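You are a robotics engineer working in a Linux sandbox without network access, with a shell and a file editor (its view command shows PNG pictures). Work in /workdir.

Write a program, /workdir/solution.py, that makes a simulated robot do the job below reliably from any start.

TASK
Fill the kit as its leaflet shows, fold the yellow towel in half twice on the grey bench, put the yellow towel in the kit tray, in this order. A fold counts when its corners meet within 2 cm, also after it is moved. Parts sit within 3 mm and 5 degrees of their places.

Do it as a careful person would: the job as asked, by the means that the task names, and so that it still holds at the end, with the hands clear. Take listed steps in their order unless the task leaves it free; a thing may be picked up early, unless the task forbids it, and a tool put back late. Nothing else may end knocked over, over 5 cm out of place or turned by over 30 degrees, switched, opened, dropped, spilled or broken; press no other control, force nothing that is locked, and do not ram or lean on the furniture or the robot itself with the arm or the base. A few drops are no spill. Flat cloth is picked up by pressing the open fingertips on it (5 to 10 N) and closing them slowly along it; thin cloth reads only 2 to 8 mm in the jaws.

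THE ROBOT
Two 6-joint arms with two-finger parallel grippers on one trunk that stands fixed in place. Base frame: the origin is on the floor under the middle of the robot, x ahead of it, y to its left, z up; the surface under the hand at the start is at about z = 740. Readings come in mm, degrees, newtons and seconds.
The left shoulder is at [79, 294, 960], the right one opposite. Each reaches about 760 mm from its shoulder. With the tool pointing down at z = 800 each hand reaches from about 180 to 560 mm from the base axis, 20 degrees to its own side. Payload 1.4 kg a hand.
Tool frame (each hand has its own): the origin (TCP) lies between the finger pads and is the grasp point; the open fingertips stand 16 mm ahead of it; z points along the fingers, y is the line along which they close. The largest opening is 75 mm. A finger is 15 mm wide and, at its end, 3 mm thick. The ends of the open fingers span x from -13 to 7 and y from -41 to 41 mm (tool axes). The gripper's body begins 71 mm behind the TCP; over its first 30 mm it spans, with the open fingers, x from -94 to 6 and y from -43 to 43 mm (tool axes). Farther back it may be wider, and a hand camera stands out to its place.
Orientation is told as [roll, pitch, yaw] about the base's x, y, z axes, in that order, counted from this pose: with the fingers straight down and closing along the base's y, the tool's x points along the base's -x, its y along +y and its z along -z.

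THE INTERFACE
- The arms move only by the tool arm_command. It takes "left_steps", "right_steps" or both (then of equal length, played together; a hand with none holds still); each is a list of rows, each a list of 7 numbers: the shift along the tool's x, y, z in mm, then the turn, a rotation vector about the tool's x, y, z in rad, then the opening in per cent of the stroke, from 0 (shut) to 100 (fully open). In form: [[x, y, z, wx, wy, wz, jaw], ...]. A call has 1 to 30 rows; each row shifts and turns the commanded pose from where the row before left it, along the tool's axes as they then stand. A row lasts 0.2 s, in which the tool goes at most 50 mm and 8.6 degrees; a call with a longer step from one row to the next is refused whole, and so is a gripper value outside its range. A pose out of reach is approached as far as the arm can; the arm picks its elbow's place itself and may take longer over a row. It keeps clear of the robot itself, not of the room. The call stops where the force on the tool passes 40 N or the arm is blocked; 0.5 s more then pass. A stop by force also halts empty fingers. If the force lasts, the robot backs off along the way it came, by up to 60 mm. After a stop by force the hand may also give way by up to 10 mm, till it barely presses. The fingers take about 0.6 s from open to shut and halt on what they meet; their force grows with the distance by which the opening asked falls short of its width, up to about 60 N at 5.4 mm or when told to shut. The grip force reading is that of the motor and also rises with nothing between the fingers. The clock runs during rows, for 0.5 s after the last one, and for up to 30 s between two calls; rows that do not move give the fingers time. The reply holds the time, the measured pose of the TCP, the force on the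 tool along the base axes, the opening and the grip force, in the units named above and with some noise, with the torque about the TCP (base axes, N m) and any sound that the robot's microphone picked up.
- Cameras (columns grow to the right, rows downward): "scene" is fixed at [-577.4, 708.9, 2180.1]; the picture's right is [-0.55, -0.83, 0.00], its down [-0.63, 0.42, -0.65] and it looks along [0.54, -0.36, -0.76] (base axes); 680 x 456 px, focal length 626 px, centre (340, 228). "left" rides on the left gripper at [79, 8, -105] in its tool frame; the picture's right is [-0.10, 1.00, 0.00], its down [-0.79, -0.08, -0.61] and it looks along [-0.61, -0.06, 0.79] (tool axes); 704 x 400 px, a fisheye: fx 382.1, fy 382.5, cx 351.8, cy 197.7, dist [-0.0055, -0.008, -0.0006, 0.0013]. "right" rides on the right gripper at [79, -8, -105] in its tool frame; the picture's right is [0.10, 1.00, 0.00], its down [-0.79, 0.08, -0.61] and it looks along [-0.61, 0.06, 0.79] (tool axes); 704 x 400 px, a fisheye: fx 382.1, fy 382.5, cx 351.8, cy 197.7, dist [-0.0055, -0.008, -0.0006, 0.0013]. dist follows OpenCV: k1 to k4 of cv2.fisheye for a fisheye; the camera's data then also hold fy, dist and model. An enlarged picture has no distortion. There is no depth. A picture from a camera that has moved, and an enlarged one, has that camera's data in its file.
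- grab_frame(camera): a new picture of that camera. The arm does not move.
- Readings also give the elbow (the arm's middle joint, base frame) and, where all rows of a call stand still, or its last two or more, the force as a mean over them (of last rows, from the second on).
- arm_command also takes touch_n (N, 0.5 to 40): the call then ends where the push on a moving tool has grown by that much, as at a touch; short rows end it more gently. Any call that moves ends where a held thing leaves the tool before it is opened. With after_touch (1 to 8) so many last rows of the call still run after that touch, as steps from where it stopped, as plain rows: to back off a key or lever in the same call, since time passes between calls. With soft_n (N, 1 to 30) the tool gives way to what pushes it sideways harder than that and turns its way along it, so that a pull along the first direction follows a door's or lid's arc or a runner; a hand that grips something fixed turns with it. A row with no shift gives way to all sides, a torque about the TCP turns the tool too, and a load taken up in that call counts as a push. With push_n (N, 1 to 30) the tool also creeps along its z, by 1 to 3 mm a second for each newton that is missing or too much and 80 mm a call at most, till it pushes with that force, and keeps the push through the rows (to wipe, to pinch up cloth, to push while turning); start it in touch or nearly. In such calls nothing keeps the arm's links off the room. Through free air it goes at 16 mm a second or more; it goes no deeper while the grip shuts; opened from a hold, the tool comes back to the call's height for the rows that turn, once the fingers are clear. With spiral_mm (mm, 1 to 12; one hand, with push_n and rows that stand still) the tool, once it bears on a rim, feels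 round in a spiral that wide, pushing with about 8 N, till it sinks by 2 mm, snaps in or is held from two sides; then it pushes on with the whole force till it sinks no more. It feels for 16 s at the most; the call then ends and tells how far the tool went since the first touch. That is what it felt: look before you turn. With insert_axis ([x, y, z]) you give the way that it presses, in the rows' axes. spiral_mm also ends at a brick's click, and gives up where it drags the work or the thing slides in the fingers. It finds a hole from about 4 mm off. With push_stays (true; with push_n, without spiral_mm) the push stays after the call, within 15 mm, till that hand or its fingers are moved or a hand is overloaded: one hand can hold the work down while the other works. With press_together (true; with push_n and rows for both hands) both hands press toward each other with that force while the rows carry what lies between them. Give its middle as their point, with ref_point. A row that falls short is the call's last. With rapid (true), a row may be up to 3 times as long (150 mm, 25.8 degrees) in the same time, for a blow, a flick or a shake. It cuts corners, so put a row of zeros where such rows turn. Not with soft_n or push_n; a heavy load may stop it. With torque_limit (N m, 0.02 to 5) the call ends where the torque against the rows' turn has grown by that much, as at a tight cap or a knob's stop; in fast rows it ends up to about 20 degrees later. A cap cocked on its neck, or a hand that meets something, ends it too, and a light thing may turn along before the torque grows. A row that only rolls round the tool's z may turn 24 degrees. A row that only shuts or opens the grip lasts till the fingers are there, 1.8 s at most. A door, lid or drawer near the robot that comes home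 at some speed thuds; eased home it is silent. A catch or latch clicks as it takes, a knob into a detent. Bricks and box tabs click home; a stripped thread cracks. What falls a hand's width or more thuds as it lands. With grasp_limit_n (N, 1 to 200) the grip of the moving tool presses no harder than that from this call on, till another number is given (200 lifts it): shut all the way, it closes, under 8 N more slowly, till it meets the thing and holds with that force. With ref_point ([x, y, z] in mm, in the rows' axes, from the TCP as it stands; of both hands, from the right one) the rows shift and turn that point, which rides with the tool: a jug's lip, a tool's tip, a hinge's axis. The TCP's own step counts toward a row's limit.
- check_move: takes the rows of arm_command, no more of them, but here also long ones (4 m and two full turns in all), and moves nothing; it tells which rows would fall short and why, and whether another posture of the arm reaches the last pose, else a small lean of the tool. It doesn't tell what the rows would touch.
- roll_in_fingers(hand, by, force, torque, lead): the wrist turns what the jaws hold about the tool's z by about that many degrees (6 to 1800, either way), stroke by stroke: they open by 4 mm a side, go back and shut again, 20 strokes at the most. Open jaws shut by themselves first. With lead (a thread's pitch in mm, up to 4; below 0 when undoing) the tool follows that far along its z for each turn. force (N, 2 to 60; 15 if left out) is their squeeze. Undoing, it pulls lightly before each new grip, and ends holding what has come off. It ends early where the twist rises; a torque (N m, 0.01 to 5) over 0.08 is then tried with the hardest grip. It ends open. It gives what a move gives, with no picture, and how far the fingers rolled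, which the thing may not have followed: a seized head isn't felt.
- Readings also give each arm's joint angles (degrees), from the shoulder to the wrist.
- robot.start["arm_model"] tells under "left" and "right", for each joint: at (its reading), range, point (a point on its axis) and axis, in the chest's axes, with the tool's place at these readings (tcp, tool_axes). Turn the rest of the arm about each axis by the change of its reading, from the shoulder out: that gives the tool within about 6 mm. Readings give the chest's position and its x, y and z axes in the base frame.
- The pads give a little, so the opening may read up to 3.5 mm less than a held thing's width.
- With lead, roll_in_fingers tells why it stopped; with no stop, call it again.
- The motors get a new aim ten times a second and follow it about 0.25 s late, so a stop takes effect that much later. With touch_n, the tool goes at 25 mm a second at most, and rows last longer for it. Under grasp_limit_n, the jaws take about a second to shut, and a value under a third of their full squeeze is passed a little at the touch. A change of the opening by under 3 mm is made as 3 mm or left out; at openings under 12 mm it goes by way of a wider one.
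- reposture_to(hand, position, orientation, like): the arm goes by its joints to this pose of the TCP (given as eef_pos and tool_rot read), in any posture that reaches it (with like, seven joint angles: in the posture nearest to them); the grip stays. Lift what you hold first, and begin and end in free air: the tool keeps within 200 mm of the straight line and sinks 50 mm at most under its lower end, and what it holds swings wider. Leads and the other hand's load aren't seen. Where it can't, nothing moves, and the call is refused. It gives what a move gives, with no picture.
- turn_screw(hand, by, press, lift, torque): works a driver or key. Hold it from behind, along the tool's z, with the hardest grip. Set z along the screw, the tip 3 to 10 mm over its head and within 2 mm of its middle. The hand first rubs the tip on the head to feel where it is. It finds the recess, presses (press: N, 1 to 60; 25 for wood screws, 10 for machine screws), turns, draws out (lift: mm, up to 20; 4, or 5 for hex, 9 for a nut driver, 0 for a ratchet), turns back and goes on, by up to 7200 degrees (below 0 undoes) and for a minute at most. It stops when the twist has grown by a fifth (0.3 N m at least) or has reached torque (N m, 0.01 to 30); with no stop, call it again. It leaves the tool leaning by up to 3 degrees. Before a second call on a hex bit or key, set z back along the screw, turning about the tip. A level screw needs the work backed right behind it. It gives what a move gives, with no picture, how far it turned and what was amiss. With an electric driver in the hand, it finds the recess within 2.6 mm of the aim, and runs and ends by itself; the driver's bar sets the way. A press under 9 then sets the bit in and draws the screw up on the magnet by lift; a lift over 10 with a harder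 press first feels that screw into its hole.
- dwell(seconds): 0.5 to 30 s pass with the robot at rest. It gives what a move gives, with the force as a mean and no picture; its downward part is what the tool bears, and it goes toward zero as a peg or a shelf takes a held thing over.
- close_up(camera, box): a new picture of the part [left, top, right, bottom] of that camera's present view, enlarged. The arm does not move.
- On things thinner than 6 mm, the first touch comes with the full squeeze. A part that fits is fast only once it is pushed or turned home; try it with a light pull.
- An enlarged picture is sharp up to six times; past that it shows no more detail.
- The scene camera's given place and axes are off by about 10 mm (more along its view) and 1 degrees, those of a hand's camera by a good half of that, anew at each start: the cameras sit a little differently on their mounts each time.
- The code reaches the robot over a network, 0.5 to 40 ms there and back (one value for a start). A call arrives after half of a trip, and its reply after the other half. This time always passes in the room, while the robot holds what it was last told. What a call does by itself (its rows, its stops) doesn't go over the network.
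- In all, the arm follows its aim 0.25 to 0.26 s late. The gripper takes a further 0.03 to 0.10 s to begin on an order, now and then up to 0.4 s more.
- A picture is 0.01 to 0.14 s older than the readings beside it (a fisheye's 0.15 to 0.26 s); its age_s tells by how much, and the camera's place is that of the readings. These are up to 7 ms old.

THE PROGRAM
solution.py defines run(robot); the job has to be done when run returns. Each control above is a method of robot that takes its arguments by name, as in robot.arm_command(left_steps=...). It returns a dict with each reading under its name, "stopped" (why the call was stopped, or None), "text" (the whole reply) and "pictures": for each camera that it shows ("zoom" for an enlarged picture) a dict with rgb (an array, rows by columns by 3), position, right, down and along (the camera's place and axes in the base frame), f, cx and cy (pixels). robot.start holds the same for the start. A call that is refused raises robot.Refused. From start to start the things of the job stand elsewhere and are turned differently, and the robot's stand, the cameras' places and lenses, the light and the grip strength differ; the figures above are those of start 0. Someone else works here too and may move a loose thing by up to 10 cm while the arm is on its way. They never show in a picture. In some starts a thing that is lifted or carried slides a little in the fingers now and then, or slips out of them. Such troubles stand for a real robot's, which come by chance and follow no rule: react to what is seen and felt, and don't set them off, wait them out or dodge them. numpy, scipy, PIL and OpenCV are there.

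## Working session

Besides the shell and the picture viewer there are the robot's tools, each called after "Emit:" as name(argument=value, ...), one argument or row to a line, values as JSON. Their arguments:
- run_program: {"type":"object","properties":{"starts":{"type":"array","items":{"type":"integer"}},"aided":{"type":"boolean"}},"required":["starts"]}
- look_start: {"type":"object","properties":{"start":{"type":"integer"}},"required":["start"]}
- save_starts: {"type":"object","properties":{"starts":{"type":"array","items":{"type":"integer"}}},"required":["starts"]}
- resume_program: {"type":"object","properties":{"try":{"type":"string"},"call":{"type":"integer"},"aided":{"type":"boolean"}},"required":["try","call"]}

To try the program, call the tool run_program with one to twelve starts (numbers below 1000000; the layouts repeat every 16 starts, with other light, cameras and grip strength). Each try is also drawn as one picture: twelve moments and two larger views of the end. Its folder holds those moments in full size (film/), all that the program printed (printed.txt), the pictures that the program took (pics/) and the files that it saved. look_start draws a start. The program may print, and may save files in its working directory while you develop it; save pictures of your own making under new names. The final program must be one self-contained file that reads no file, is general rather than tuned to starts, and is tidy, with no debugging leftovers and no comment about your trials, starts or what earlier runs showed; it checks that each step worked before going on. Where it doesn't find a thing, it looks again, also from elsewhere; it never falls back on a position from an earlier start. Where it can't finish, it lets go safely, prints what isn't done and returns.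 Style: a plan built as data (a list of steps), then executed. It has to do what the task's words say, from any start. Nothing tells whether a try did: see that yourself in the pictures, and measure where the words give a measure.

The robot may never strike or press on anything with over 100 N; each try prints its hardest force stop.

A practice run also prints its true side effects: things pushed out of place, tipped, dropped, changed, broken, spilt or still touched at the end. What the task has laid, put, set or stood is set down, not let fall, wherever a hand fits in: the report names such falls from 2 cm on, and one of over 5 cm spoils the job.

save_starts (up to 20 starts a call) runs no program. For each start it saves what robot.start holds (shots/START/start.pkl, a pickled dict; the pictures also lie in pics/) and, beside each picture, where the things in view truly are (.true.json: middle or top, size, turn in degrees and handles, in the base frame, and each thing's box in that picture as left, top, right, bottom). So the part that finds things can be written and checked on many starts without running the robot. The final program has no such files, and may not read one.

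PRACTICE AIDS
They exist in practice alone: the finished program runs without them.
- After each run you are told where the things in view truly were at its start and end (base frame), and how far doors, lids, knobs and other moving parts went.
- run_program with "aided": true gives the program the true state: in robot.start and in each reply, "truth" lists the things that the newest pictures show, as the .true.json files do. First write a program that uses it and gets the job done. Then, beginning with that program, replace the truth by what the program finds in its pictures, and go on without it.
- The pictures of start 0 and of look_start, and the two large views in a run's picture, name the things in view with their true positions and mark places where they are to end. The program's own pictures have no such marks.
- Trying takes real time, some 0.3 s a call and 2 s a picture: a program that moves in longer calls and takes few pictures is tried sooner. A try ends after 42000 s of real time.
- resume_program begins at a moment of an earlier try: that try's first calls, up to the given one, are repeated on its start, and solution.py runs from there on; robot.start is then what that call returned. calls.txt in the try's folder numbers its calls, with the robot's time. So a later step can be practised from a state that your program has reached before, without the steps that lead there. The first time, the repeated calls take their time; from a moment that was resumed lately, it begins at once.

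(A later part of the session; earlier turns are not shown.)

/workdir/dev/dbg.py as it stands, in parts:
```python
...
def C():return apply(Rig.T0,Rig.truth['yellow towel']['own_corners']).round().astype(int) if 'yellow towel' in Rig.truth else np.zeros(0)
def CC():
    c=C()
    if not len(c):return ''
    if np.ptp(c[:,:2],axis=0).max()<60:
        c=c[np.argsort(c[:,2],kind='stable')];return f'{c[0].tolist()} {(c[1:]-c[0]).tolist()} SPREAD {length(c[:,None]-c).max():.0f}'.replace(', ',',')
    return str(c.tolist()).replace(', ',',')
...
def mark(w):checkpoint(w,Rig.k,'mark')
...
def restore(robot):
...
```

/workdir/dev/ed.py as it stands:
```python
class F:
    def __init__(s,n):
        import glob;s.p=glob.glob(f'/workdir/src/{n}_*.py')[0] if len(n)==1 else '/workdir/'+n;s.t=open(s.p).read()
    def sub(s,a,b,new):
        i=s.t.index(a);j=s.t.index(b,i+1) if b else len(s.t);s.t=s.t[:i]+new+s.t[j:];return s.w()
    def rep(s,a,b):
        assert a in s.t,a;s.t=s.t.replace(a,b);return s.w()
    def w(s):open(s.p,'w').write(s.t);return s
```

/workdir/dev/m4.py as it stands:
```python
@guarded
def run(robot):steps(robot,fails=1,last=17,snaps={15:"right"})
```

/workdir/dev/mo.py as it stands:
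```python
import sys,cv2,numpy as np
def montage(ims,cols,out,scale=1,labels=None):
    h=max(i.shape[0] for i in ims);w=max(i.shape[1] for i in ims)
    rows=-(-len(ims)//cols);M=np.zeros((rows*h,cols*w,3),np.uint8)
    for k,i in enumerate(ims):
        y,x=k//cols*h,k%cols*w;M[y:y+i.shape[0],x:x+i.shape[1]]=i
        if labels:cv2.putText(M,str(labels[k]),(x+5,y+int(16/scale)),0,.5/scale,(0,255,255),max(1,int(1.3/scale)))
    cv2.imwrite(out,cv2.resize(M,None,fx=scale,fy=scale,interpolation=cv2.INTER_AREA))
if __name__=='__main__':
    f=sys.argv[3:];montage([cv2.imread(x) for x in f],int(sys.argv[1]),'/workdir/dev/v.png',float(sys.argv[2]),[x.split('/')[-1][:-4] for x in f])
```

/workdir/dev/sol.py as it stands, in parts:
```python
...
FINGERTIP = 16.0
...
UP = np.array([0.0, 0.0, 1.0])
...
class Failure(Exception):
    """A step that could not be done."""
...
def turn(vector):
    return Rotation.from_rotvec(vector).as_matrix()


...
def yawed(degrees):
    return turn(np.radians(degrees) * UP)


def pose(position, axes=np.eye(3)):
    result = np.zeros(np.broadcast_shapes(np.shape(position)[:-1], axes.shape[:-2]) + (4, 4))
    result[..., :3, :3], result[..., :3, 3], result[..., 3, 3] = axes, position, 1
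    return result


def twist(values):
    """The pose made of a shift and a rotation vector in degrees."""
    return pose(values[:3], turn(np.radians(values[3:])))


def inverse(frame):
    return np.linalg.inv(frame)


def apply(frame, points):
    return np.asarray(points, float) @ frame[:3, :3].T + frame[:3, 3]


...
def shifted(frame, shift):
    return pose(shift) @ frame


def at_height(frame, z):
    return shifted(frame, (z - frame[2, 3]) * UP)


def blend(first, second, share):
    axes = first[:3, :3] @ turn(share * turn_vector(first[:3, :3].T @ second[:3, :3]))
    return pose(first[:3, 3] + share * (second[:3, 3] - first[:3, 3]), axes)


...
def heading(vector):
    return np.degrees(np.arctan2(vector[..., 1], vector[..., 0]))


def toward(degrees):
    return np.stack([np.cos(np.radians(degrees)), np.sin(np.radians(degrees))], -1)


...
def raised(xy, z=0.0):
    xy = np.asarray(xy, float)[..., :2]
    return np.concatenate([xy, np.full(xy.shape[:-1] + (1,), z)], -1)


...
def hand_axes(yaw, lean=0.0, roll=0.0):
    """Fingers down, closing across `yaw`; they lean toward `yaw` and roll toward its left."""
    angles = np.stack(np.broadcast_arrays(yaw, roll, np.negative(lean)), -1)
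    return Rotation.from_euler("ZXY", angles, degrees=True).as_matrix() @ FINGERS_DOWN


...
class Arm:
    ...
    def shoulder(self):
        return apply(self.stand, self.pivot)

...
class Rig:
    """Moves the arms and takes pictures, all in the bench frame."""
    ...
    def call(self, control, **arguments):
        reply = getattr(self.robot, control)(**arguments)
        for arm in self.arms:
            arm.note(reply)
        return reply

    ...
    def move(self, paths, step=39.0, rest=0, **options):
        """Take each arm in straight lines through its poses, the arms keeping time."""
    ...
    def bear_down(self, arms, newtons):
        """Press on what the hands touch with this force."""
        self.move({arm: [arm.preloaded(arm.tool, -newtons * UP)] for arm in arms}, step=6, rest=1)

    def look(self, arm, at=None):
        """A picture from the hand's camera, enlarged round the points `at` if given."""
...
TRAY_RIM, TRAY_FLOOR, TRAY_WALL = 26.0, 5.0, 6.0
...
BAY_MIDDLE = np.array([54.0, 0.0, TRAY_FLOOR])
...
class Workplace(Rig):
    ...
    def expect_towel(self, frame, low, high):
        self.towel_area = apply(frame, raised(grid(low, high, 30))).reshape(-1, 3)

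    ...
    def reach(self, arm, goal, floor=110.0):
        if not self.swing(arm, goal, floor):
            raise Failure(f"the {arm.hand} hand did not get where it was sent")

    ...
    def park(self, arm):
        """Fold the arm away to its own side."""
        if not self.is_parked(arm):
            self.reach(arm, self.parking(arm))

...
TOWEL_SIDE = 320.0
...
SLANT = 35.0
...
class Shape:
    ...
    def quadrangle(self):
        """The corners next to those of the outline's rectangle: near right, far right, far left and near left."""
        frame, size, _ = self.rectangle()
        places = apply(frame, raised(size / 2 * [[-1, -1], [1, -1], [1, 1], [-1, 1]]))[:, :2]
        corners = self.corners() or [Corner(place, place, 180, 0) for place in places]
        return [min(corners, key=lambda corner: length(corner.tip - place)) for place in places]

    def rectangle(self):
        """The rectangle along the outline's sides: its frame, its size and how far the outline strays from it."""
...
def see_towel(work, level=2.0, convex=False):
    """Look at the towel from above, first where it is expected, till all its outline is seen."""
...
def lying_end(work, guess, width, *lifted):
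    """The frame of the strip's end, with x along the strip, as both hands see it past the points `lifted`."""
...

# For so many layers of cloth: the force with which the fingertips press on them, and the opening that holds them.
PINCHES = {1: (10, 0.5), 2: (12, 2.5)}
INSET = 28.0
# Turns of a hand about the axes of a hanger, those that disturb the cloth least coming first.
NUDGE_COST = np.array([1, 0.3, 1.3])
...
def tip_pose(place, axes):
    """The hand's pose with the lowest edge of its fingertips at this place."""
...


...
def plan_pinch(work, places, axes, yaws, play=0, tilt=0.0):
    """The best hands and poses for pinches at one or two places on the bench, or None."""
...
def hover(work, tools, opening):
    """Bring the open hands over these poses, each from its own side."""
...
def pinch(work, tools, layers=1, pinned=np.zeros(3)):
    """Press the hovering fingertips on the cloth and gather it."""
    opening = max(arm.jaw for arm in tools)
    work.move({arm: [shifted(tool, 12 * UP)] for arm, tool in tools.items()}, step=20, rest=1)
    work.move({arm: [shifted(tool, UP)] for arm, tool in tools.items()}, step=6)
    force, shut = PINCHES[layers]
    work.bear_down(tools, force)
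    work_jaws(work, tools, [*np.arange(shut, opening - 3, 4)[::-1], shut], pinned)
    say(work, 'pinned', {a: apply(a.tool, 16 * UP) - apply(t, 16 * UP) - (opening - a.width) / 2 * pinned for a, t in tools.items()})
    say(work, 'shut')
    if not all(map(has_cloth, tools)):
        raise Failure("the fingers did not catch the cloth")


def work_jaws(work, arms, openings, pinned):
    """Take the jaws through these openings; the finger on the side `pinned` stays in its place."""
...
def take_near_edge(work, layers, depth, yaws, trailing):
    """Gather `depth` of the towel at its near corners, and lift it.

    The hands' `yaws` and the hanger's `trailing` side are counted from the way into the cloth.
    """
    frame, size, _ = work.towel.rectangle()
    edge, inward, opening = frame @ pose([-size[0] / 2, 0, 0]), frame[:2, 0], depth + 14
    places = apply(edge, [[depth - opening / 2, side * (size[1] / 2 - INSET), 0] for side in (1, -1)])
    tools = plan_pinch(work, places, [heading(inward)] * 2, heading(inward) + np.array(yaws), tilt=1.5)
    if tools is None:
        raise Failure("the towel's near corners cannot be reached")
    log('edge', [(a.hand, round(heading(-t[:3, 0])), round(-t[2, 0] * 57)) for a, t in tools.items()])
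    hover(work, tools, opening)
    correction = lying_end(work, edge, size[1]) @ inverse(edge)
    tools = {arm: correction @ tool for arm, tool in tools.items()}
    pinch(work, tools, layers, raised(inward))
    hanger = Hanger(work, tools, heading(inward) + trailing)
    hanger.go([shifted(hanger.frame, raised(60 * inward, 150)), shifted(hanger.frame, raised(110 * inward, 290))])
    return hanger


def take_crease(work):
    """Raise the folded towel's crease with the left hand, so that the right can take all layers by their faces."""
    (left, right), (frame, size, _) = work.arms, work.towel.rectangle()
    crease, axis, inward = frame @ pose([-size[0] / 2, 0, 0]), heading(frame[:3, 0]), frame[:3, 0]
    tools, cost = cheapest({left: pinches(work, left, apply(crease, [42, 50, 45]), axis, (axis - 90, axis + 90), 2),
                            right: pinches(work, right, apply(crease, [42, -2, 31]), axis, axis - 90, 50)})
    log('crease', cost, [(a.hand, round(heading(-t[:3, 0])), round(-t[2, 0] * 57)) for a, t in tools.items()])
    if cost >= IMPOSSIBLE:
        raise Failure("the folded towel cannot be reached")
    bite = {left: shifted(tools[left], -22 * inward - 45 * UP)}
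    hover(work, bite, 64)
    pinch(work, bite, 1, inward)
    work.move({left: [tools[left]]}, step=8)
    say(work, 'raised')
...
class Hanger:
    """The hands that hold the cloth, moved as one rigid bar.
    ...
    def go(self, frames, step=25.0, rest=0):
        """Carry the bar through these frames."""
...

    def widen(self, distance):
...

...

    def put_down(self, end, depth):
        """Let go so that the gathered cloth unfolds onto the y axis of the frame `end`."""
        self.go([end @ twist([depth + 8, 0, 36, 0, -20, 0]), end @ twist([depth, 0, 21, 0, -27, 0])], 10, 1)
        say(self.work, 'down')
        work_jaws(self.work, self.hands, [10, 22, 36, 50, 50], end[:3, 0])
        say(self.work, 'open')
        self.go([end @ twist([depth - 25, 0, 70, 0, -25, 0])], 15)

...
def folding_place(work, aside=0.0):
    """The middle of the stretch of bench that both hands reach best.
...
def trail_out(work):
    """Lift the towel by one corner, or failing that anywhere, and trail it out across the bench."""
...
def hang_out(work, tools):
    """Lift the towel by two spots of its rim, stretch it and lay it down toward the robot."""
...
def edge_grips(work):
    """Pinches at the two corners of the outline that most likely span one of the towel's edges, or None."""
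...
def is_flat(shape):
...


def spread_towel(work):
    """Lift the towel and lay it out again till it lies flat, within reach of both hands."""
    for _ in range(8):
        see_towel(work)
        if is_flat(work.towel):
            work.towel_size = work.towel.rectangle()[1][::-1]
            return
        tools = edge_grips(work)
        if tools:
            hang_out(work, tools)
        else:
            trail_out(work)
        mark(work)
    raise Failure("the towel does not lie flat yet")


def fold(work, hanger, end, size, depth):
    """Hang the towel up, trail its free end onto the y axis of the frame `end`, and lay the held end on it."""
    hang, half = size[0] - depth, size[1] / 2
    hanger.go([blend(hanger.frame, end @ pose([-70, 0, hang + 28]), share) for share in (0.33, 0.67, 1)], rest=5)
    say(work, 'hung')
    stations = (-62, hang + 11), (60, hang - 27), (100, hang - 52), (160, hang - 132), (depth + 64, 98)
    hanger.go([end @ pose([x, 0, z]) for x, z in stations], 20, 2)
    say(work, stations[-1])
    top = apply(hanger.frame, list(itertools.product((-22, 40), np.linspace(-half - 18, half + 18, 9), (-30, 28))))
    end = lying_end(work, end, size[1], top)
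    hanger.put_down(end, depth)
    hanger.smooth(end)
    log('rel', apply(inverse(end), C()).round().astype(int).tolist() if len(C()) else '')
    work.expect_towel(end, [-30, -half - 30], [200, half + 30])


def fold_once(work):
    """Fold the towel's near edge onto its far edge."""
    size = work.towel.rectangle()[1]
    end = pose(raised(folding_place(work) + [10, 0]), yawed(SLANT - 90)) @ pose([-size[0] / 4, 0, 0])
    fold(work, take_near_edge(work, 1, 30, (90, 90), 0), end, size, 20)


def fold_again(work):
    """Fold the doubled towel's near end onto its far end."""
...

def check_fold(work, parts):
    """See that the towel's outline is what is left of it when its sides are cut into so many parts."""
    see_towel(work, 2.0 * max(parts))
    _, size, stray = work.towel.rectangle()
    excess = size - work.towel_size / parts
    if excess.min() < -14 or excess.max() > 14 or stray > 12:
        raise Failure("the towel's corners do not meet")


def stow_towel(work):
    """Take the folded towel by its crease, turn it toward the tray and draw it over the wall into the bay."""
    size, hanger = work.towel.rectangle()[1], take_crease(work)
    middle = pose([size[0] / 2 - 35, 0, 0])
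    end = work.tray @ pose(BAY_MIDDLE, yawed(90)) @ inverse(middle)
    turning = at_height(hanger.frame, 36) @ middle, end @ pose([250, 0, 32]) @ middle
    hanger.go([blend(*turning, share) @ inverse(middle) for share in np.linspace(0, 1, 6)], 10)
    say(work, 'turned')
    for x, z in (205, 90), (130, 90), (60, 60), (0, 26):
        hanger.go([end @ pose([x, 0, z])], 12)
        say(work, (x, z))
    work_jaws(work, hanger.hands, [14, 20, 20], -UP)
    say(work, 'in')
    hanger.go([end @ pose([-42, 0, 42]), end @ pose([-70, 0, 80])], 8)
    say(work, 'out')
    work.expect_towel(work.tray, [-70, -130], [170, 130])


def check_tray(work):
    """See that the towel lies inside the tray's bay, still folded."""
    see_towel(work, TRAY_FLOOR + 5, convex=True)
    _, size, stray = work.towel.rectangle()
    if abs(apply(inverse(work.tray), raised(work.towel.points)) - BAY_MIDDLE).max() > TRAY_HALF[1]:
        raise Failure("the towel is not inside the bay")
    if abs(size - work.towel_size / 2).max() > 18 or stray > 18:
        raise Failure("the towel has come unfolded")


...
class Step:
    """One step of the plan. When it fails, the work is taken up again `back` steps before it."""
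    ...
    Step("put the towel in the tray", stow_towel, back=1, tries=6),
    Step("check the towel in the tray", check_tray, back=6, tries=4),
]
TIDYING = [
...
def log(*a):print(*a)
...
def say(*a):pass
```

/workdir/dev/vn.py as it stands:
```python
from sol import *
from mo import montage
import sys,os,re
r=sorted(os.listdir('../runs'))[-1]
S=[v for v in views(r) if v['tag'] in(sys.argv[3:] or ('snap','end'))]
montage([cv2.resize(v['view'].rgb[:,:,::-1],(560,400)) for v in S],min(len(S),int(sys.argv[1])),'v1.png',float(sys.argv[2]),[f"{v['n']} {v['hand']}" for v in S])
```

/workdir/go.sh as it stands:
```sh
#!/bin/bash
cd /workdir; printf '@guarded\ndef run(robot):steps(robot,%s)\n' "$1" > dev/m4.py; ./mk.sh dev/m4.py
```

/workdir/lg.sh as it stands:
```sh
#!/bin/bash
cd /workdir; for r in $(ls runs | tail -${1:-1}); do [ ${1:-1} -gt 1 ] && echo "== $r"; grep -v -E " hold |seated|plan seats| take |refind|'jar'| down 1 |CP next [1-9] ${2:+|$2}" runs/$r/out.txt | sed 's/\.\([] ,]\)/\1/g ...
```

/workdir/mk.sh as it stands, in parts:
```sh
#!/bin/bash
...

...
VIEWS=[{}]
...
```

View /workdir/dev/v1.png

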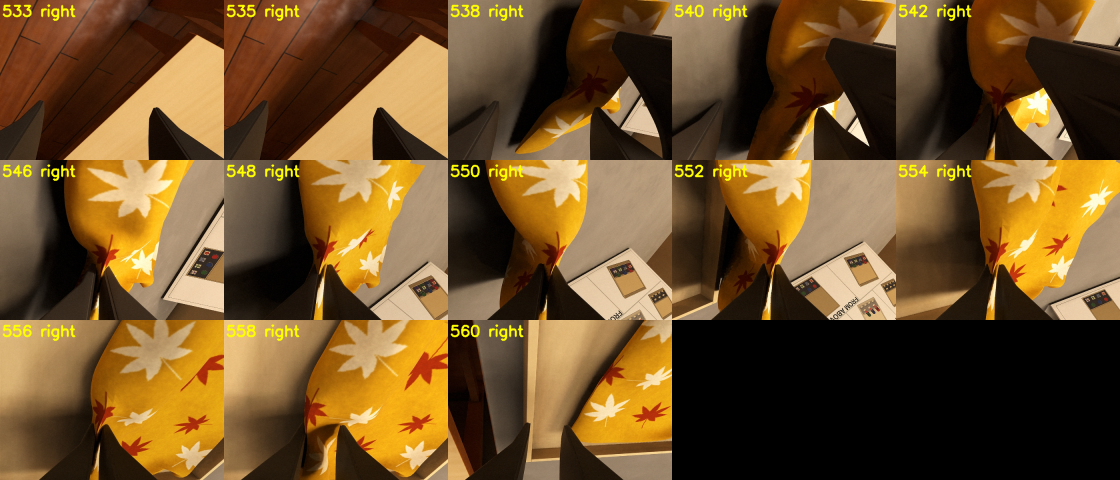

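```bash
cd /workdir && for r in 083 084 085; do echo == $r; cat runs/${r}_start7/out.txt | sed 's/\.\([] ,]\)/\1/g; s/ ,/,/g' | cut -c1-200 | grep -v "lying end\|hung\|, 98"; done
```

```text
== 083
464: shape 1.0 [-18 82] 4 [330 314] 12 [319 302 317 313] ['96/0', '105/-2', '93/2', '103/-1'] [[132,249,10],[152,-62,2],[-169,-83,13],[-181,224,22]]
464: edge ['left', 92, 0, 'right', 92, 0]
469: pressed 41.8, 1 42.2, 0 [[132,249,10],[152,-62,2],[-169,-83,13],[-179,224,22]]
471: shut 1.9, 3 1.9, 0 [[130,248,10],[146,-64,2],[-151,-78,20],[-162,213,27]]
478: rev 1.9, 242 1.7, 240 [[93,234,1],[-165,60,1],[-106,-46,248],[131,141,251]]
479: tilt [63.11, 36.94]
485: down 1.9, 17 1.7, 17 [[94,236,1],[-165,59,1],[-142,41,32],[98,210,35]]
487: open 50.2, 17 50.0, 18 [[93,237,1],[-166,60,1],[-153,47,15],[96,221,16]]
490: left 50.2, 116 50.0, 115 [[93,237,1],[-166,60,1],[-153,47,15],[96,221,16]]
491: rel [[1, 156, 1], [2, -158, 1], [20, -154, 15], [15, 149, 16]]
491: real time 124
== 084
464: shape 1.0 [-18 82] 4 [331 314] 10 [320 301 319 314] ['92/3', '105/-1', '94/2', '101/1'] [[132,249,10],[152,-62,2],[-169,-83,13],[-181,224,22]]
465: CP next 11 spread_towel t 1113.5 13
465: edge ['left', 94, 0, 'right', 94, 0]
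474: pinned 6.7, 3 4.8, 0 [[-13, -1, 3], [-7, -0, 0]]
474: shut 6.7, 3 4.8, 0 [[129,249,10],[150,-62,2],[-161,-80,15],[-173,222,24]]
480: down 1.9, 18 1.9, 17 [[96,215,1],[-162,39,1],[-144,22,30],[107,194,34]]
481: open 60.1, 16 60.3, 17 [[94,217,1],[-163,39,1],[-152,30,17],[102,203,18]]
483: 32, 15 60.1, 11 60.3, 11 [[94,217,1],[-163,39,1],[-152,30,17],[102,203,18]]
485: 20, 22 60.1, 17 60.3, 17 [[94,217,1],[-163,39,1],[-152,30,15],[102,203,18]]
487: 4, 8 60.1, 6 60.3, 6 [[94,217,1],[-163,40,1],[-152,30,14],[102,203,18]]
489: left 60.1, 114 60.3, 114 [[94,217,1],[-163,40,1],[-152,30,14],[102,203,18]]
489: rel [[0, 155, 1], [3, -157, 1], [18, -153, 14], [16, 154, 18]]
490: CP next 12 fold_once t 1168.8 128
493: shape 0.53 [12 60] 34 [314 173] 7 [324 167 310 168] ['84/4', '92/-1', '92/2', '96/3'] [[94,217,1],[-163,40,1],[-152,30,14],[102,203,18]]
494: CP next 13 check_fold t 1182.7 138
494: edge ['left', -57, 31, 'right', 125, 12]
504: pinned 4.4, 3 5.9, 1 [[-12, -3, -0], [-4, -3, -0]]
504: shut 4.4, 3 5.9, 1 [[86,214,1],[-133,52,2],[-128,43,9],[94,200,18]]
513: down 4.4, 20 5.2, 20 [-29,156,1] [[19,-15,10],[-27,-39,16],[-20,-46,23]] SPREAD 55
515: open 59.6, 22 60.1, 17 [-23,162,1] [[21,-16,0],[12,-18,11],[-15,-24,22]] SPREAD 43
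518: 48, 15 59.6, 12 60.1, 15 [-21,165,1] [[21,-18,4],[13,-19,10],[-12,-21,23]] SPREAD 38
521: 20, 22 59.6, 18 60.1, 19 [-28,167,1] [[23,-13,4],[16,-16,10],[-8,-20,22]] SPREAD 37
524: 4, 8 59.6, 8 60.1, 17 [-31,166,1] [[5,-7,1],[20,-13,1],[26,-9,1]] SPREAD 28
527: left 59.6, 116 60.1, 112 [-32,166,1] [[26,-9,4],[20,-12,6],[2,-9,12]] SPREAD 28
528: rel [[3, -95, 1], [7, -86, 13], [-6, -73, 7], [-12, -72, 5]]
529: CP next 14 fold_again t 1242.3 296
533: shape 0.28 [4 55] 59 [160 178] 5 [160 184 153 180] ['88/3', '83/5', '97/1', '89/3'] [-32,166,1] [[26,-9,4],[20,-12,6],[2,-9,12]] SPREAD 28
534: CP next 15 check_fold t 1258.7 308
534: real time 308
== 085
463: shape 1.0 [-18 82] 4 [331 313] 12 [315 301 317 314] ['99/1', '109/-3', '93/2', '99/1'] [[132,249,10],[152,-62,2],[-169,-83,13],[-181,224,22]]
464: CP next 11 spread_towel t 1107.8 10
464: edge ['left', 94, 0, 'right', 94, 0]
474: pinned 2.3, 3 5.5, 0 [[-17, -4, 3], [-8, -1, 0]]
474: shut 2.3, 3 5.5, 0 [[129,249,10],[149,-63,2],[-161,-81,16],[-176,219,25]]
480: down 1.9, 17 1.9, 17 [[100,224,1],[-161,53,1],[-146,48,28],[105,208,34]]
481: open 50.2, 15 50.2, 9 [[100,224,1],[-162,54,1],[-157,56,9],[100,219,18]]
486: on 0.0, 2 0.0, 1 [[102,224,1],[-163,54,1],[-158,55,10],[103,219,15]]
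487: stroked 63.2, 20 64.0, 2 [[77,252,1],[-161,50,1],[-155,54,12],[77,248,16]]
489: left 63.8, 118 64.3, 114 [[57,266,1],[-164,46,1],[-162,46,5],[58,261,16]]
489: rel [[-61, 140, 1], [10, -164, 1], [11, -162, 5], [-56, 138, 16]]
490: CP next 12 fold_once t 1174.7 132
494: shape 0.51 [1 96] 45 [317 164] 6 [322 165 307 161] ['87/5', '88/3', '93/2', '100/1'] [[57,266,1],[-164,46,1],[-162,46,5],[58,261,16]]
495: CP next 13 check_fold t 1190.0 142
495: edge ['left', -46, 31, 'right', 135, 15]
505: pinned 5.2, 4 9.7, 1 [[-8, -5, 0], [-2, -3, -0]]
505: shut 5.2, 4 9.7, 1 [[53,261,1],[-138,60,2],[-137,58,8],[53,255,17]]
511: down 5.0, 20 5.2, 20 [-25,165,1] [[-28,-36,15],[9,-6,15],[-24,-37,21]] SPREAD 49
512: open 50.4, 21 50.4, 12 [-16,171,1] [[9,-4,4],[0,-14,18],[-10,-22,25]] SPREAD 35
517: on 0.0, 8 0.0, 4 [-13,168,1] [[9,-3,5],[6,-8,9],[1,-14,19]] SPREAD 24
518: stroked 64.0, 8 63.4, 6 [28,168,1] [[7,-7,7],[1,-10,15],[-6,-13,26]] SPREAD 30
520: left 64.5, 115 63.8, 111 [31,160,1] [[7,-7,4],[3,-9,8],[-4,-9,19]] SPREAD 21
520: rel [[-34, -45, 1], [-26, -41, 20], [-31, -36, 9], [-35, -35, 5]]
521: CP next 14 fold_again t 1250.2 285
525: shape 0.26 [-13 53] 20 [156 170] 7 [155 168 158 174] ['86/6', '88/5', '88/5', '86/4'] [31,160,1] [[7,-7,4],[3,-9,8],[-4,-9,19]] SPREAD 21
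526: CP next 15 check_fold t 1265.3 294
526: edge ['right', -70, 0]
534: pinned 64.5, 205 4.4, 0 [[-6, 1, -0]]
534: shut 64.5, 205 4.4, 0 [33,157,1] [[8,-8,4],[3,-10,7],[-13,-18,20]] SPREAD 30
536: STOP stopped in row 6 right hand: the held thing left the tool; the commanded pose is now the measured one
539: 180, 118 64.5, 205 3.4, 120 [15,-136,1] [[24,5,0],[22,4,0],[20,5,7]] SPREAD 25
541: 120, 105 64.5, 205 3.4, 111 [18,-131,1] [[12,-13,4],[23,-17,5],[19,-21,14]] SPREAD 32
543: 68, 90 64.5, 205 3.4, 95 [41,-203,15] [[-5,-6,1],[-11,3,3],[-22,10,13]] SPREAD 27
545: 30, 70 64.5, 205 3.4, 72 [16,-196,6] [[24,-18,7],[13,-13,7],[20,-27,14]] SPREAD 36
547: 0, 20 64.5, 205 3.4, 26 [15,-198,6] [[24,-18,6],[13,-14,7],[21,-29,18]] SPREAD 40
548: in 64.5, 205 3.4, 26 [15,-198,6] [[24,-18,6],[13,-14,7],[21,-29,18]] SPREAD 40
552: CP next 16 stow_towel t 1309.9 405
554: shape 0.27 [76 -303] -20 [186 155] 17 [162 139 183 157] ['97/3', '116/6', '100/10', '88/5'] [15,-197,6] [[26,-15,6],[15,-10,6],[21,-25,17]] SPREAD 37
554: FAIL check the towel in the tray the towel is not inside the bay
555: CP next 10 check_tray t 1316.3 410
555: real time 410
```

```bash
cd /workdir && cat runs/071_start7/out.txt | sed 's/\.\([] ,]\)/\1/g; s/ ,/,/g' | cut -c1-220 | grep "shape\|pair\|trail\|taut\|FAIL\|shut\|CP"
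```

```text
276: shape 0.83 [-32 89] 2 [315 265] 27 [313 260 313 260] ['118/-2', '88/5', '95/4', '96/3'] [[-122,-76,2],[126,35,3],[120,222,3],[-193,214,6]]
276: pair 1.60 [94.5 204.9 -165.2 196.8] True
283: shut 2.3, 2 2.5, -1 [[-131,-72,3],[124,41,3],[115,209,3],[-188,192,3]]
285: taut 273.48 231.52
292: CP next 10 mark t 600.8 774
300: shape 0.34 [117 16] -8 [152 254] 39 [[-9,-91,1],[120,105,1],[157,151,1],[108,-24,17]]
300: trail ['right', [9.9, -83]]
308: shut 21.6, 203 2.1, -1 [[21,-82,2],[120,105,1],[157,151,1],[107,-24,20]]
316: CP next 10 mark t 675.2 891
323: shape 0.28 [-40 72] -5 [120 286] 38 [[-44,-93,33],[-108,153,1],[29,128,1],[-54,155,14]]
323: trail ['left', [10.9, 198.2]]
328: shut 1.9, 2 22.3, 203 [[-44,-83,32],[-106,162,2],[27,127,1],[-52,167,11]]
336: CP next 10 mark t 728.9 972
340: shape 0.37 [-58 115] 3 [125 378] 55 [[-80,316,11],[12,112,2],[27,-61,1],[-97,104,7]]
340: pair 4.94 [6.7 -37.5 -27.4 258.6] True
346: shut 3.8, 2 2.3, -1 [[-77,313,14],[13,113,2],[-6,-53,18],[-97,104,8]]
350: taut 371.56 360.45
356: CP next 10 mark t 791.7 1115
361: shape 0.62 [-135 93] 38 [303 338] 135 [[-117,320,1],[4,110,19],[-145,-135,3],[76,73,1]]
361: pair 1.94 [44.1 77.3 -113.5 290.2] False
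361: pair 5.21 [-147.9 -109.3 42.4 60.7] True
368: shut 2.5, -1 3.1, 1 [[-106,313,1],[7,102,18],[-170,-115,7],[52,83,13]]
371: taut 308.82 281.00
377: CP next 10 mark t 857.1 1234
382: shape 1.0 [-22 86] 2 [332 312] 15 [326 316 315 317] ['87/4', '92/-2', '86/6', '102/3'] [[136,248,7],[137,-58,18],[-185,-77,8],[-172,229,20]]
383: CP next 11 spread_towel t 872.8 1247
390: shut 0.0, 51 0.0, 51 [[136,248,7],[137,-58,18],[-185,-77,8],[-172,229,20]]
390: FAIL fold the towel once the fingers did not catch the cloth
392: CP next 10 fold_once t 895.4 1260
398: shape 0.81 [-22 87] 1 [330 310] 123 [[136,248,7],[137,-58,18],[-185,-77,8],[-172,229,20]]
398: pair 1.28 [127.2 -40.4 124.2 221.6] True
405: shut 4.2, 3 2.7, 1 [[109,217,26],[110,-38,27],[-177,-65,8],[-146,240,20]]
407: taut 278.96 251.50
413: CP next 10 mark t 949.9 1366
417: shape 0.84 [-27 58] -6 [276 314] 23 [267 315 287 300] ['90/2', '87/5', '100/2', '88/2'] [[-175,214,30],[-118,-65,11],[90,-117,1],[124,197,1]]
417: pair 1.27 [-150.9 199 -155.9 -51.6] True
424: shut 2.1, 2 4.2, 1 [[-146,208,48],[-132,-64,2],[73,-117,1],[106,197,1]]
426: taut 274.61 257.25
432: CP next 10 mark t 1002.0 1471
437: shape 0.81 [-40 68] -5 [273 311] 26 [262 318 289 298] ['85/5', '88/4', '98/5', '67/10'] [[-192,217,36],[-120,-64,3],[79,-102,1],[78,208,1]]
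437: pair 1.30 [63.9 -76.1 74.9 186.5] True
444: shut 8.8, -1 2.3, 1 [[-184,215,45],[-111,-65,3],[48,-94,4],[61,204,1]]
446: taut 285.96 272.40
452: CP next 10 mark t 1071.7 1579
458: shape 1.0 [-18 82] 4 [331 313] 11 [319 302 320 314] ['96/2', '101/0', '91/1', '100/2'] [[132,249,10],[152,-62,2],[-169,-83,13],[-181,224,22]]
459: CP next 11 spread_towel t 1096.0 1596
465: shut 0.0, 44 0.0, 51 [[132,249,10],[152,-62,2],[-169,-83,13],[-181,224,22]]
465: FAIL fold the towel once the fingers did not catch the cloth
467: CP next 10 fold_once t 1116.4 1608
```

```bash
cd /workdir && cat > dev/p1.py <<'E'
@guarded
def run(robot):
    w,k=restore(robot);Rig.k=0
    c=w.towel.quadrangle()[2];log(c.tip,c.inward,CC())
    a=w.left
    # side view
    pts=raised(c.tip+np.array([[-40,-40],[40,40],[-40,40],[40,-40]]),10)
    def side():
        w.park(w.left)
        w.reach(w.right,tip_pose(raised(c.tip+[-20,-130],45),hand_axes(-20,0,55)));w.tag='end';w.look(w.right,np.r_[pts,pts+[0,0,25]])
    side()
    for inset,force,t in ((14,4,.5),(14,10,3),(30,10,3),(8,15,6)):
        tools=plan_pinch(w,[c.tip+inset*toward(c.inward)],[c.inward],[(c.inward-90,c.inward+90)],40)
        hover(w,tools,0)
        w.move({a:[shifted(t_,12*UP)] for a,t_ in tools.items()},step=15)
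        w.move({a:[shifted(t_,4*UP)] for a,t_ in tools.items()},step=5,rest=1)
        w.bear_down(tools,force);w.call('dwell',seconds=t);say(w,('pat',inset,force,t))
        w.move({a:[shifted(t_,50*UP)] for a,t_ in tools.items()},step=10,rest=3);say(w,'off')
    side()
E
./mk.sh dev/p1.py
```

```text
(no output)
```

Emit:
resume_program(
  try="085_start7",
  call=526,
  aided=true,
)

```text
start 7: the program ran to its end; ended at 1358 s after 38 calls; force stops 0; side effects: kit towel is still touched; picture: runs/090_start7/film.png
truly, at the start (base frame, mm): red plum stamp middle [451.0, -370.0, 760.0], turned 154.0 degrees; blue wave stamp middle [568.0, -199.0, 760.0], turned -55.0 degrees; green pine stamp middle [654.0, -255.0, 760.0], turned 27.0 degrees; purple iris stamp middle [410.0, -156.0, 760.0], turned -72.0 degrees; red ink jar middle [733.0, -232.0, 760.0], turned -146.0 degrees; blue ink jar middle [547.0, -281.0, 760.0], turned 126.0 degrees; green ink jar middle [435.0, -262.0, 760.0], turned 105.0 degrees; yellow towel middle [435.0, 380.0, 759.0], its own corners [[459.0, 392.0, 741.0], [424.0, 289.0, 741.0], [448.0, 324.0, 782.0], [360.0, 477.0, 741.0]], 24% lying open; grey bench top [635.0, 180.0, 740.0], turned 90.0 degrees; kit tray top [549.0, -5.0, 745.0], turned 90.0 degrees; kit tray middle [495.0, -5.0, 753.0], turned -90.0 degrees
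truly, at the end (base frame, mm): red plum stamp middle [363.0, -226.0, 765.0], turned -90.0 degrees; blue wave stamp middle [362.0, -278.0, 765.0], turned -90.0 degrees; red ink jar middle [414.0, -241.0, 765.0], turned -147.0 degrees; yellow towel middle [483.0, 52.0, 745.0], its own corners [[522.0, 157.0, 741.0], [518.0, 150.0, 756.0], [525.0, 150.0, 749.0], [530.0, 150.0, 745.0]], 27% lying open; grey bench top [635.0, 180.0, 740.0], turned 90.0 degrees; kit tray top [552.0, -305.0, 745.0], turned 90.0 degrees; kit tray middle [498.0, -305.0, 753.0], turned -90.0 degrees; kit leaflet middle [834.0, 150.0, 873.0], turned -84.0 degrees
```

```bash
cd /workdir && ./lg.sh 1 && cd dev && python3 vn.py 5 0.8 end
```

```text
526: [29.1 158.5] -114.63 [31,160,1] [[7,-7,4],[3,-9,8],[-4,-9,19]] SPREAD 21
538: 'pat', 14, 4, 0.5 0.0, 4 63.8, 201 [31,160,0] [[7,-7,1],[3,-8,2],[0,-7,3]] SPREAD 10
539: off 0.0, 45 63.8, 201 [30,161,1] [[8,-8,4],[3,-9,8],[-2,-8,15]] SPREAD 17
545: 'pat', 14, 10, 3 0.0, 3 63.8, 201 [30,161,0] [[8,-8,1],[3,-9,2],[0,-7,3]] SPREAD 11
546: off 0.0, 46 63.8, 201 [29,161,1] [[8,-7,4],[3,-8,8],[-4,-7,16]] SPREAD 18
552: 'pat', 30, 10, 3 0.0, 3 63.8, 201 [29,161,1] [[7,-7,3],[3,-8,4],[-2,-6,5]] SPREAD 10
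553: off 0.0, 47 63.8, 201 [27,162,1] [[8,-7,4],[3,-8,8],[-4,-8,16]] SPREAD 18
559: 'pat', 8, 15, 6 0.0, 1 63.8, 201 [27,162,0] [[8,-7,1],[-2,-6,2],[3,-8,2]] SPREAD 11
560: off 0.0, 46 63.8, 201 [27,162,1] [[8,-7,4],[3,-7,8],[-4,-7,15]] SPREAD 17
564: real time 113
```

View /workdir/dev/v1.png

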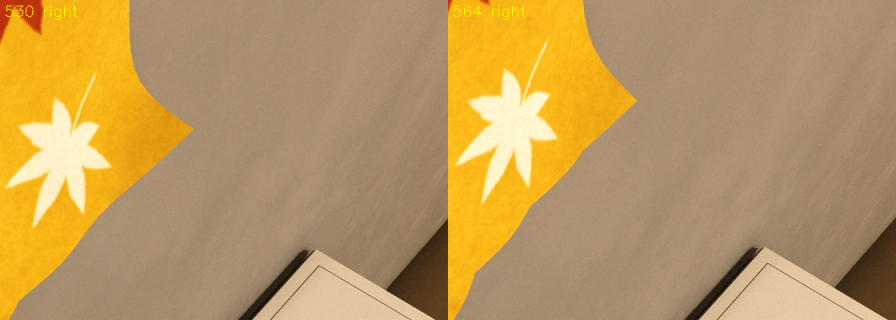

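```bash
cd /workdir && for r in $(ls runs | sed -n '51,83p'); do n=$(grep -c " rel " runs/$r/out.txt); [ $n -gt 0 ] && { echo "== $r $(grep -o "take_near_edge(work, [^)]*)[^)]*)[^)]*)" runs/$r/solution.py | grep -v layers | tr '\n' ' ')"; grep " rel " runs/$r/out.txt | cut -c1-110; }; done
```

```text
(no output)
```

```bash
cd /workdir && for r in $(ls runs | grep -E '^0(5|6|7|8)'); do n=$(grep -c " rel " runs/$r/out.txt 2>/dev/null); [ "${n:-0}" -gt 0 ] && { echo "== $r $(grep -E "^BITE|^FLAP|^PINCHES" runs/$r/solution.py | tr '\n' ' ' | cut -c1-80)"; grep -E " rel | shut " runs/$r/out.txt | cut -c1-90; }; done 2>&1 | tail -70
```

```text
== 075_start7 
472: shut 1.9, 2 2.1, 0 [[124,248,10],[143,-62,2],[-148,-58,32],[-160,209,36]]
481: rel [[-4, 159, 1], [-1, -156, 1], [0, -153, 23], [-1, 149, 16]]
495: shut 0.0, 22 0.0, 71 [[115,208,1],[-152,40,1],[-149,41,23],[108,200,16]]
== 078_start7 
472: shut 1.9, 2 2.1, 0 [[127,248,10],[145,-62,2],[-144,-65,24],[-156,211,34]]
486: rel [[-14, 154, 1], [6, -161, 1], [5, -164, 5], [-7, 145, 19]]
498: shut 3.6, 6 3.4, 2 [[74,224,1],[-125,56,1],[-121,51,39],[65,210,21]]
507: rel [[-8, -63, 1], [39, -70, 23], [-15, -68, 1], [2, -78, 2]]
== 079_start7 
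472: shut 1.9, 2 2.1, 0 [[120,248,10],[140,-63,1],[-141,-61,31],[-159,210,37]]
483: rel [[-5, 160, 1], [-32, -156, 1], [-34, -153, 16], [1, 153, 16]]
497: shut 3.1, 5 3.4, 1 [[96,217,1],[-140,77,14],[-144,84,42],[93,208,18]]
508: rel [[-52, -82, 1], [-21, -76, 7], [-55, -84, 5], [-53, -80, 3]]
== 080_start7 PINCHES = {1: (10, 0.5), 2: (12, 2.5), 4: (14, 3.5)} 
472: shut 2.1, 2 2.1, 0 [[125,249,10],[145,-61,2],[-146,-61,27],[-165,212,23]]
483: rel [[2, 155, 1], [12, -156, 1], [14, -151, 24], [16, 146, 26]]
495: shut 3.4, 4 4.2, 2 [[81,210,1],[-133,46,2],[-128,41,41],[80,194,24]]
508: rel [[1, -85, 1], [38, -73, 29], [3, -79, 3], [-1, -55, 5]]
== 082_start7 PINCHES = {1: (10, 0.5), 2: (12, 2.5), 4: (14, 3.5)} 
470: shut 6.5, 3 2.1, 0 [[126,248,9],[138,-66,1],[-147,-71,28],[-170,220,26]]
483: rel [[4, 155, 1], [1, -158, 1], [5, -156, 14], [16, 149, 20]]
496: shut 3.1, 6 2.3, 2 [[75,213,1],[-157,30,1],[-148,23,18],[72,198,21]]
== 083_start7 PINCHES = {1: (10, 0.5), 2: (12, 2.5), 4: (14, 3.5)} 
471: shut 1.9, 3 1.9, 0 [[130,248,10],[146,-64,2],[-151,-78,20],[-162,213,27]]
491: rel [[1, 156, 1], [2, -158, 1], [20, -154, 15], [15, 149, 16]]
== 084_start7 PINCHES = {1: (10, 0.5), 2: (12, 2.5), 4: (14, 3.5)} 
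474: shut 6.7, 3 4.8, 0 [[129,249,10],[150,-62,2],[-161,-80,15],[-173,222,24]]
489: rel [[0, 155, 1], [3, -157, 1], [18, -153, 14], [16, 154, 18]]
504: shut 4.4, 3 5.9, 1 [[86,214,1],[-133,52,2],[-128,43,9],[94,200,18]]
528: rel [[3, -95, 1], [7, -86, 13], [-6, -73, 7], [-12, -72, 5]]
== 085_start7 PINCHES = {1: (10, 0.5), 2: (12, 2.5), 4: (14, 3.5)} 
474: shut 2.3, 3 5.5, 0 [[129,249,10],[149,-63,2],[-161,-81,16],[-176,219,25]]
489: rel [[-61, 140, 1], [10, -164, 1], [11, -162, 5], [-56, 138, 16]]
505: shut 5.2, 4 9.7, 1 [[53,261,1],[-138,60,2],[-137,58,8],[53,255,17]]
520: rel [[-34, -45, 1], [-26, -41, 20], [-31, -36, 9], [-35, -35, 5]]
534: shut 64.5, 205 4.4, 0 [33,157,1] [[8,-8,4],[3,-10,7],[-13,-18,20]] SPREAD 30
== 086_start7 PINCHES = {1: (10, 0.5), 2: (12, 2.5), 4: (14, 3.5)} 
474: shut 7.1, 3 4.8, 0 [[130,249,10],[149,-63,2],[-161,-81,16],[-172,221,24]]
489: rel [[-59, 138, 1], [15, -170, 1], [17, -165, 10], [-60, 136, 13]]
505: shut 11.3, 4 5.9, 1 [[28,257,1],[-144,37,1],[-151,40,23],[27,256,13]]
520: rel [[16, 15, 1], [128, 53, 39], [7, -75, 3], [0, -82, 3]]
535: shut 63.8, 205 4.2, 2 [[47,80,1],[-26,-8,36],[7,153,3],[1,166,5]]
550: shut 63.8, 204 5.5, -3 [[50,83,1],[0,3,48],[13,156,3],[7,167,4]]
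566: shut 63.8, 205 7.8, -2 [[29,68,1],[-35,18,63],[7,146,4],[1,157,4]]
582: shut 63.8, 206 5.2, -3 [[40,64,1],[-46,-32,49],[18,137,4],[14,151,7]]
```

```bash
cd /workdir/dev && python3 - <<'E'
from ed import F
h=F('h')
h.sub('# For so many layers','INSET','''# For so many layers of cloth: the fingertips' force on them, the opening to ask for, and the width of a good hold.
PINCHES = {1: (10, 0.5, 1.0), 2: (12, 2.5, 3.9)}
''')
h.rep("force, shut = PINCHES[layers]","force, shut, _ = PINCHES[layers]")
h.sub('    correction = lying_end(work, edge','def take_crease','''    seen = lying_end(work, edge, size[1])
    tools = {arm: seen @ inverse(edge) @ tool for arm, tool in tools.items()}
    pinch(work, tools, layers, raised(inward))
    flaps = {arm: apply(inverse(seen) @ arm.tool, FINGERTIP * UP)[0] + CREEP for arm in tools}
    hanger = Hanger(work, tools, heading(inward) + trailing)
    hanger.go([shifted(hanger.frame, raised(8 * inward, 35))], 10, 2)
    log('flaps', list(flaps.values()))
    say(work, 'lifted')
    if min(arm.width for arm in tools) < PINCHES[layers][2]:
        raise Failure("the fingers did not catch every layer")
    hanger.go([shifted(hanger.frame, raised(50 * inward, 115)), shifted(hanger.frame, raised(100 * inward, 255))])
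    return hanger, flaps


''')
h.rep('''    The hands' `yaws` and the hanger's `trailing` side are counted from the way into the cloth.
''','''    The hands' `yaws` and the hanger's `trailing` side are counted from the way into the cloth.
    Returns the hanger, and how much cloth each hand has gathered.
''')
h.rep("INSET = 28.0\n","INSET, CREEP = 28.0, 3.0\n")
h.sub('    def put_down(self',None,'''    def put_down(self, end, flaps):
        """Let go so that the gathered cloth unfolds onto the y axis of the frame `end`."""
        self.hands = {arm: shifted(hand, [flaps[arm], 0, 0]) for arm, hand in self.hands.items()}
        self.go([end @ twist([8, 0, 30, 0, -20, 0]), end @ twist([0, 0, 21, 0, -27, 0])], 10, 1)
''')
h.sub('    def put_down(self',None,'''    def put_down(self, end, flaps):
        """Let go so that the cloth which each hand has gathered unfolds onto the y axis of the frame `end`."""
        slope, flap = np.polyfit([apply(self.hands[arm], FINGERTIP * UP)[1] for arm in flaps], list(flaps.values()), 1)
        line = end @ pose([flap, 0, 0], turn(-slope * UP))
        self.go([line @ twist([8, 0, 36, 0, -20, 0]), line @ twist([0, 0, 21, 0, -27, 0])], 10, 1)
        say(self.work, 'down')
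        work_jaws(self.work, self.hands, [10, 22, 36, 50, 50], end[:3, 0])
        say(self.work, 'open')
        self.go([line @ twist([-25, 0, 70, 0, -25, 0])], 15)
        self.widen(90)
        self.go([line @ pose([-10, 0, 120])])


def pat(work, corner):
    """Press a corner of the cloth flat."""
    tools = plan_pinch(work, [corner.tip + 16 * toward(corner.inward)], [corner.inward], [corner.inward + np.array([-90, 90])], 80)
    if tools:
        hover(work, tools, 0)
        work.move({arm: [shifted(tool, z * UP) for z in (12, 8, 4)] for arm, tool in tools.items()}, step=15, rest=1)
        work.bear_down(tools, 4)
        say(work, 'pat')
        work.move({arm: [shifted(tool, 60 * UP)] for arm, tool in tools.items()}, step=12)
''')
h.rep("apply(crease, [42, -2, 31])","apply(crease, [42, -2, 33])")
i=F('i')
i.sub('def spread_towel','def check_fold','''def spread_towel(work):
    """Lift the towel and lay it out again till it lies flat; where that brings no gain, start afresh from a corner."""
    wanted = 0
    for _ in range(8):
        see_towel(work)
        if is_flat(work.towel):
            work.towel_size = work.towel.rectangle()[1][::-1]
            return
        open_share = work.towel.area / TOWEL_SIDE ** 2
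        tools = edge_grips(work) if open_share > wanted else None
        wanted = min(open_share + 0.1, 0.8) if tools else 0
        if tools:
            hang_out(work, tools)
        else:
            trail_out(work)
        mark(work)
    raise Failure("the towel does not lie flat yet")


def fold(work, end, *bite):
    """Hang the towel up by its near edge, trail its free end onto the y axis of `end`, and lay the held end on it."""
    size = work.towel.rectangle()[1]
    hanger, flaps = take_near_edge(work, *bite)
    depth, half = np.mean(list(flaps.values())), size[1] / 2
    hang = size[0] - depth
    hanger.go([blend(hanger.frame, end @ pose([-70, 0, hang + 28]), share) for share in (0.33, 0.67, 1)], rest=5)
    stations = (-62, hang + 11), (60, hang - 27), (100, hang - 52), (160, hang - 132), (depth + 64, 98)
    hanger.go([end @ pose([x, 0, z]) for x, z in stations], 20, 2)
    say(work, 'over')
    top = apply(hanger.frame, list(itertools.product((-22, 40), np.linspace(-half - 18, half + 18, 9), (-30, 28))))
    end = lying_end(work, end, size[1], top)
    hanger.put_down(end, flaps)
    log('rel', apply(inverse(end), C()).round().astype(int).tolist() if len(C()) else '')
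    work.expect_towel(end, [-30, -half - 30], [200, half + 30])


def fold_once(work):
    """Fold the towel's near edge onto its far edge."""
    end = pose(raised(folding_place(work) + [10, 0]), yawed(SLANT - 90)) @ pose([-TOWEL_SIDE / 4, 0, 0])
    fold(work, end, 1, 32, (90, 90), 0)


def fold_again(work):
    """Fold the doubled towel's near end onto its far end."""
    end = pose([work.right.shoulder[0] + 435, folding_place(work)[1] + 20, 0], yawed(180 + SLANT))
    fold(work, end, 2, 52, (-90, 90), 180)


''')
i.sub('def stow_towel','def check_tray','''def stow_towel(work):
    """Take the folded towel by its crease, turn it toward the tray and draw it over the wall into the bay."""
    size, hanger = work.towel.rectangle()[1], take_crease(work)
    middle = pose([size[0] / 2 - 24, 0, 0])
    end = work.tray @ pose(BAY_MIDDLE, yawed(90)) @ inverse(middle)
    turning = at_height(hanger.frame, 36) @ middle, end @ pose([260, 0, 32]) @ middle @ pose([0, 0, 0], yawed(8))
    hanger.go([blend(*turning, share) @ inverse(middle) for share in np.linspace(0, 1, 6)], 10)
    say(work, 'turned')
    hanger.go([end @ pose([x, 0, z]) for x, z in ((215, 90), (140, 90), (65, 60), (0, 26))], 12, 1)
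    work_jaws(work, hanger.hands, [14, 20, 20], -UP)
    hanger.go([end @ pose([-42, 0, 42]), end @ pose([-70, 0, 80])], 8)
    say(work, 'out')
    work.expect_towel(work.tray, [-70, -130], [170, 130])


def pat_towel(work):
    """Press the four stacked corners flat."""
    see_towel(work, TRAY_FLOOR + 5, convex=True)
    pat(work, work.towel.quadrangle()[3])


''')
F('j').rep('''    Step("check the towel in the tray", check_tray, back=6, tries=4),
''','''    Step("pat the towel's corners flat", pat_towel),
    Step("check the towel in the tray", check_tray, back=7, tries=4),
''')
E
cd .. && ./go.sh 'fails=1'
```

```text
(no output)
```

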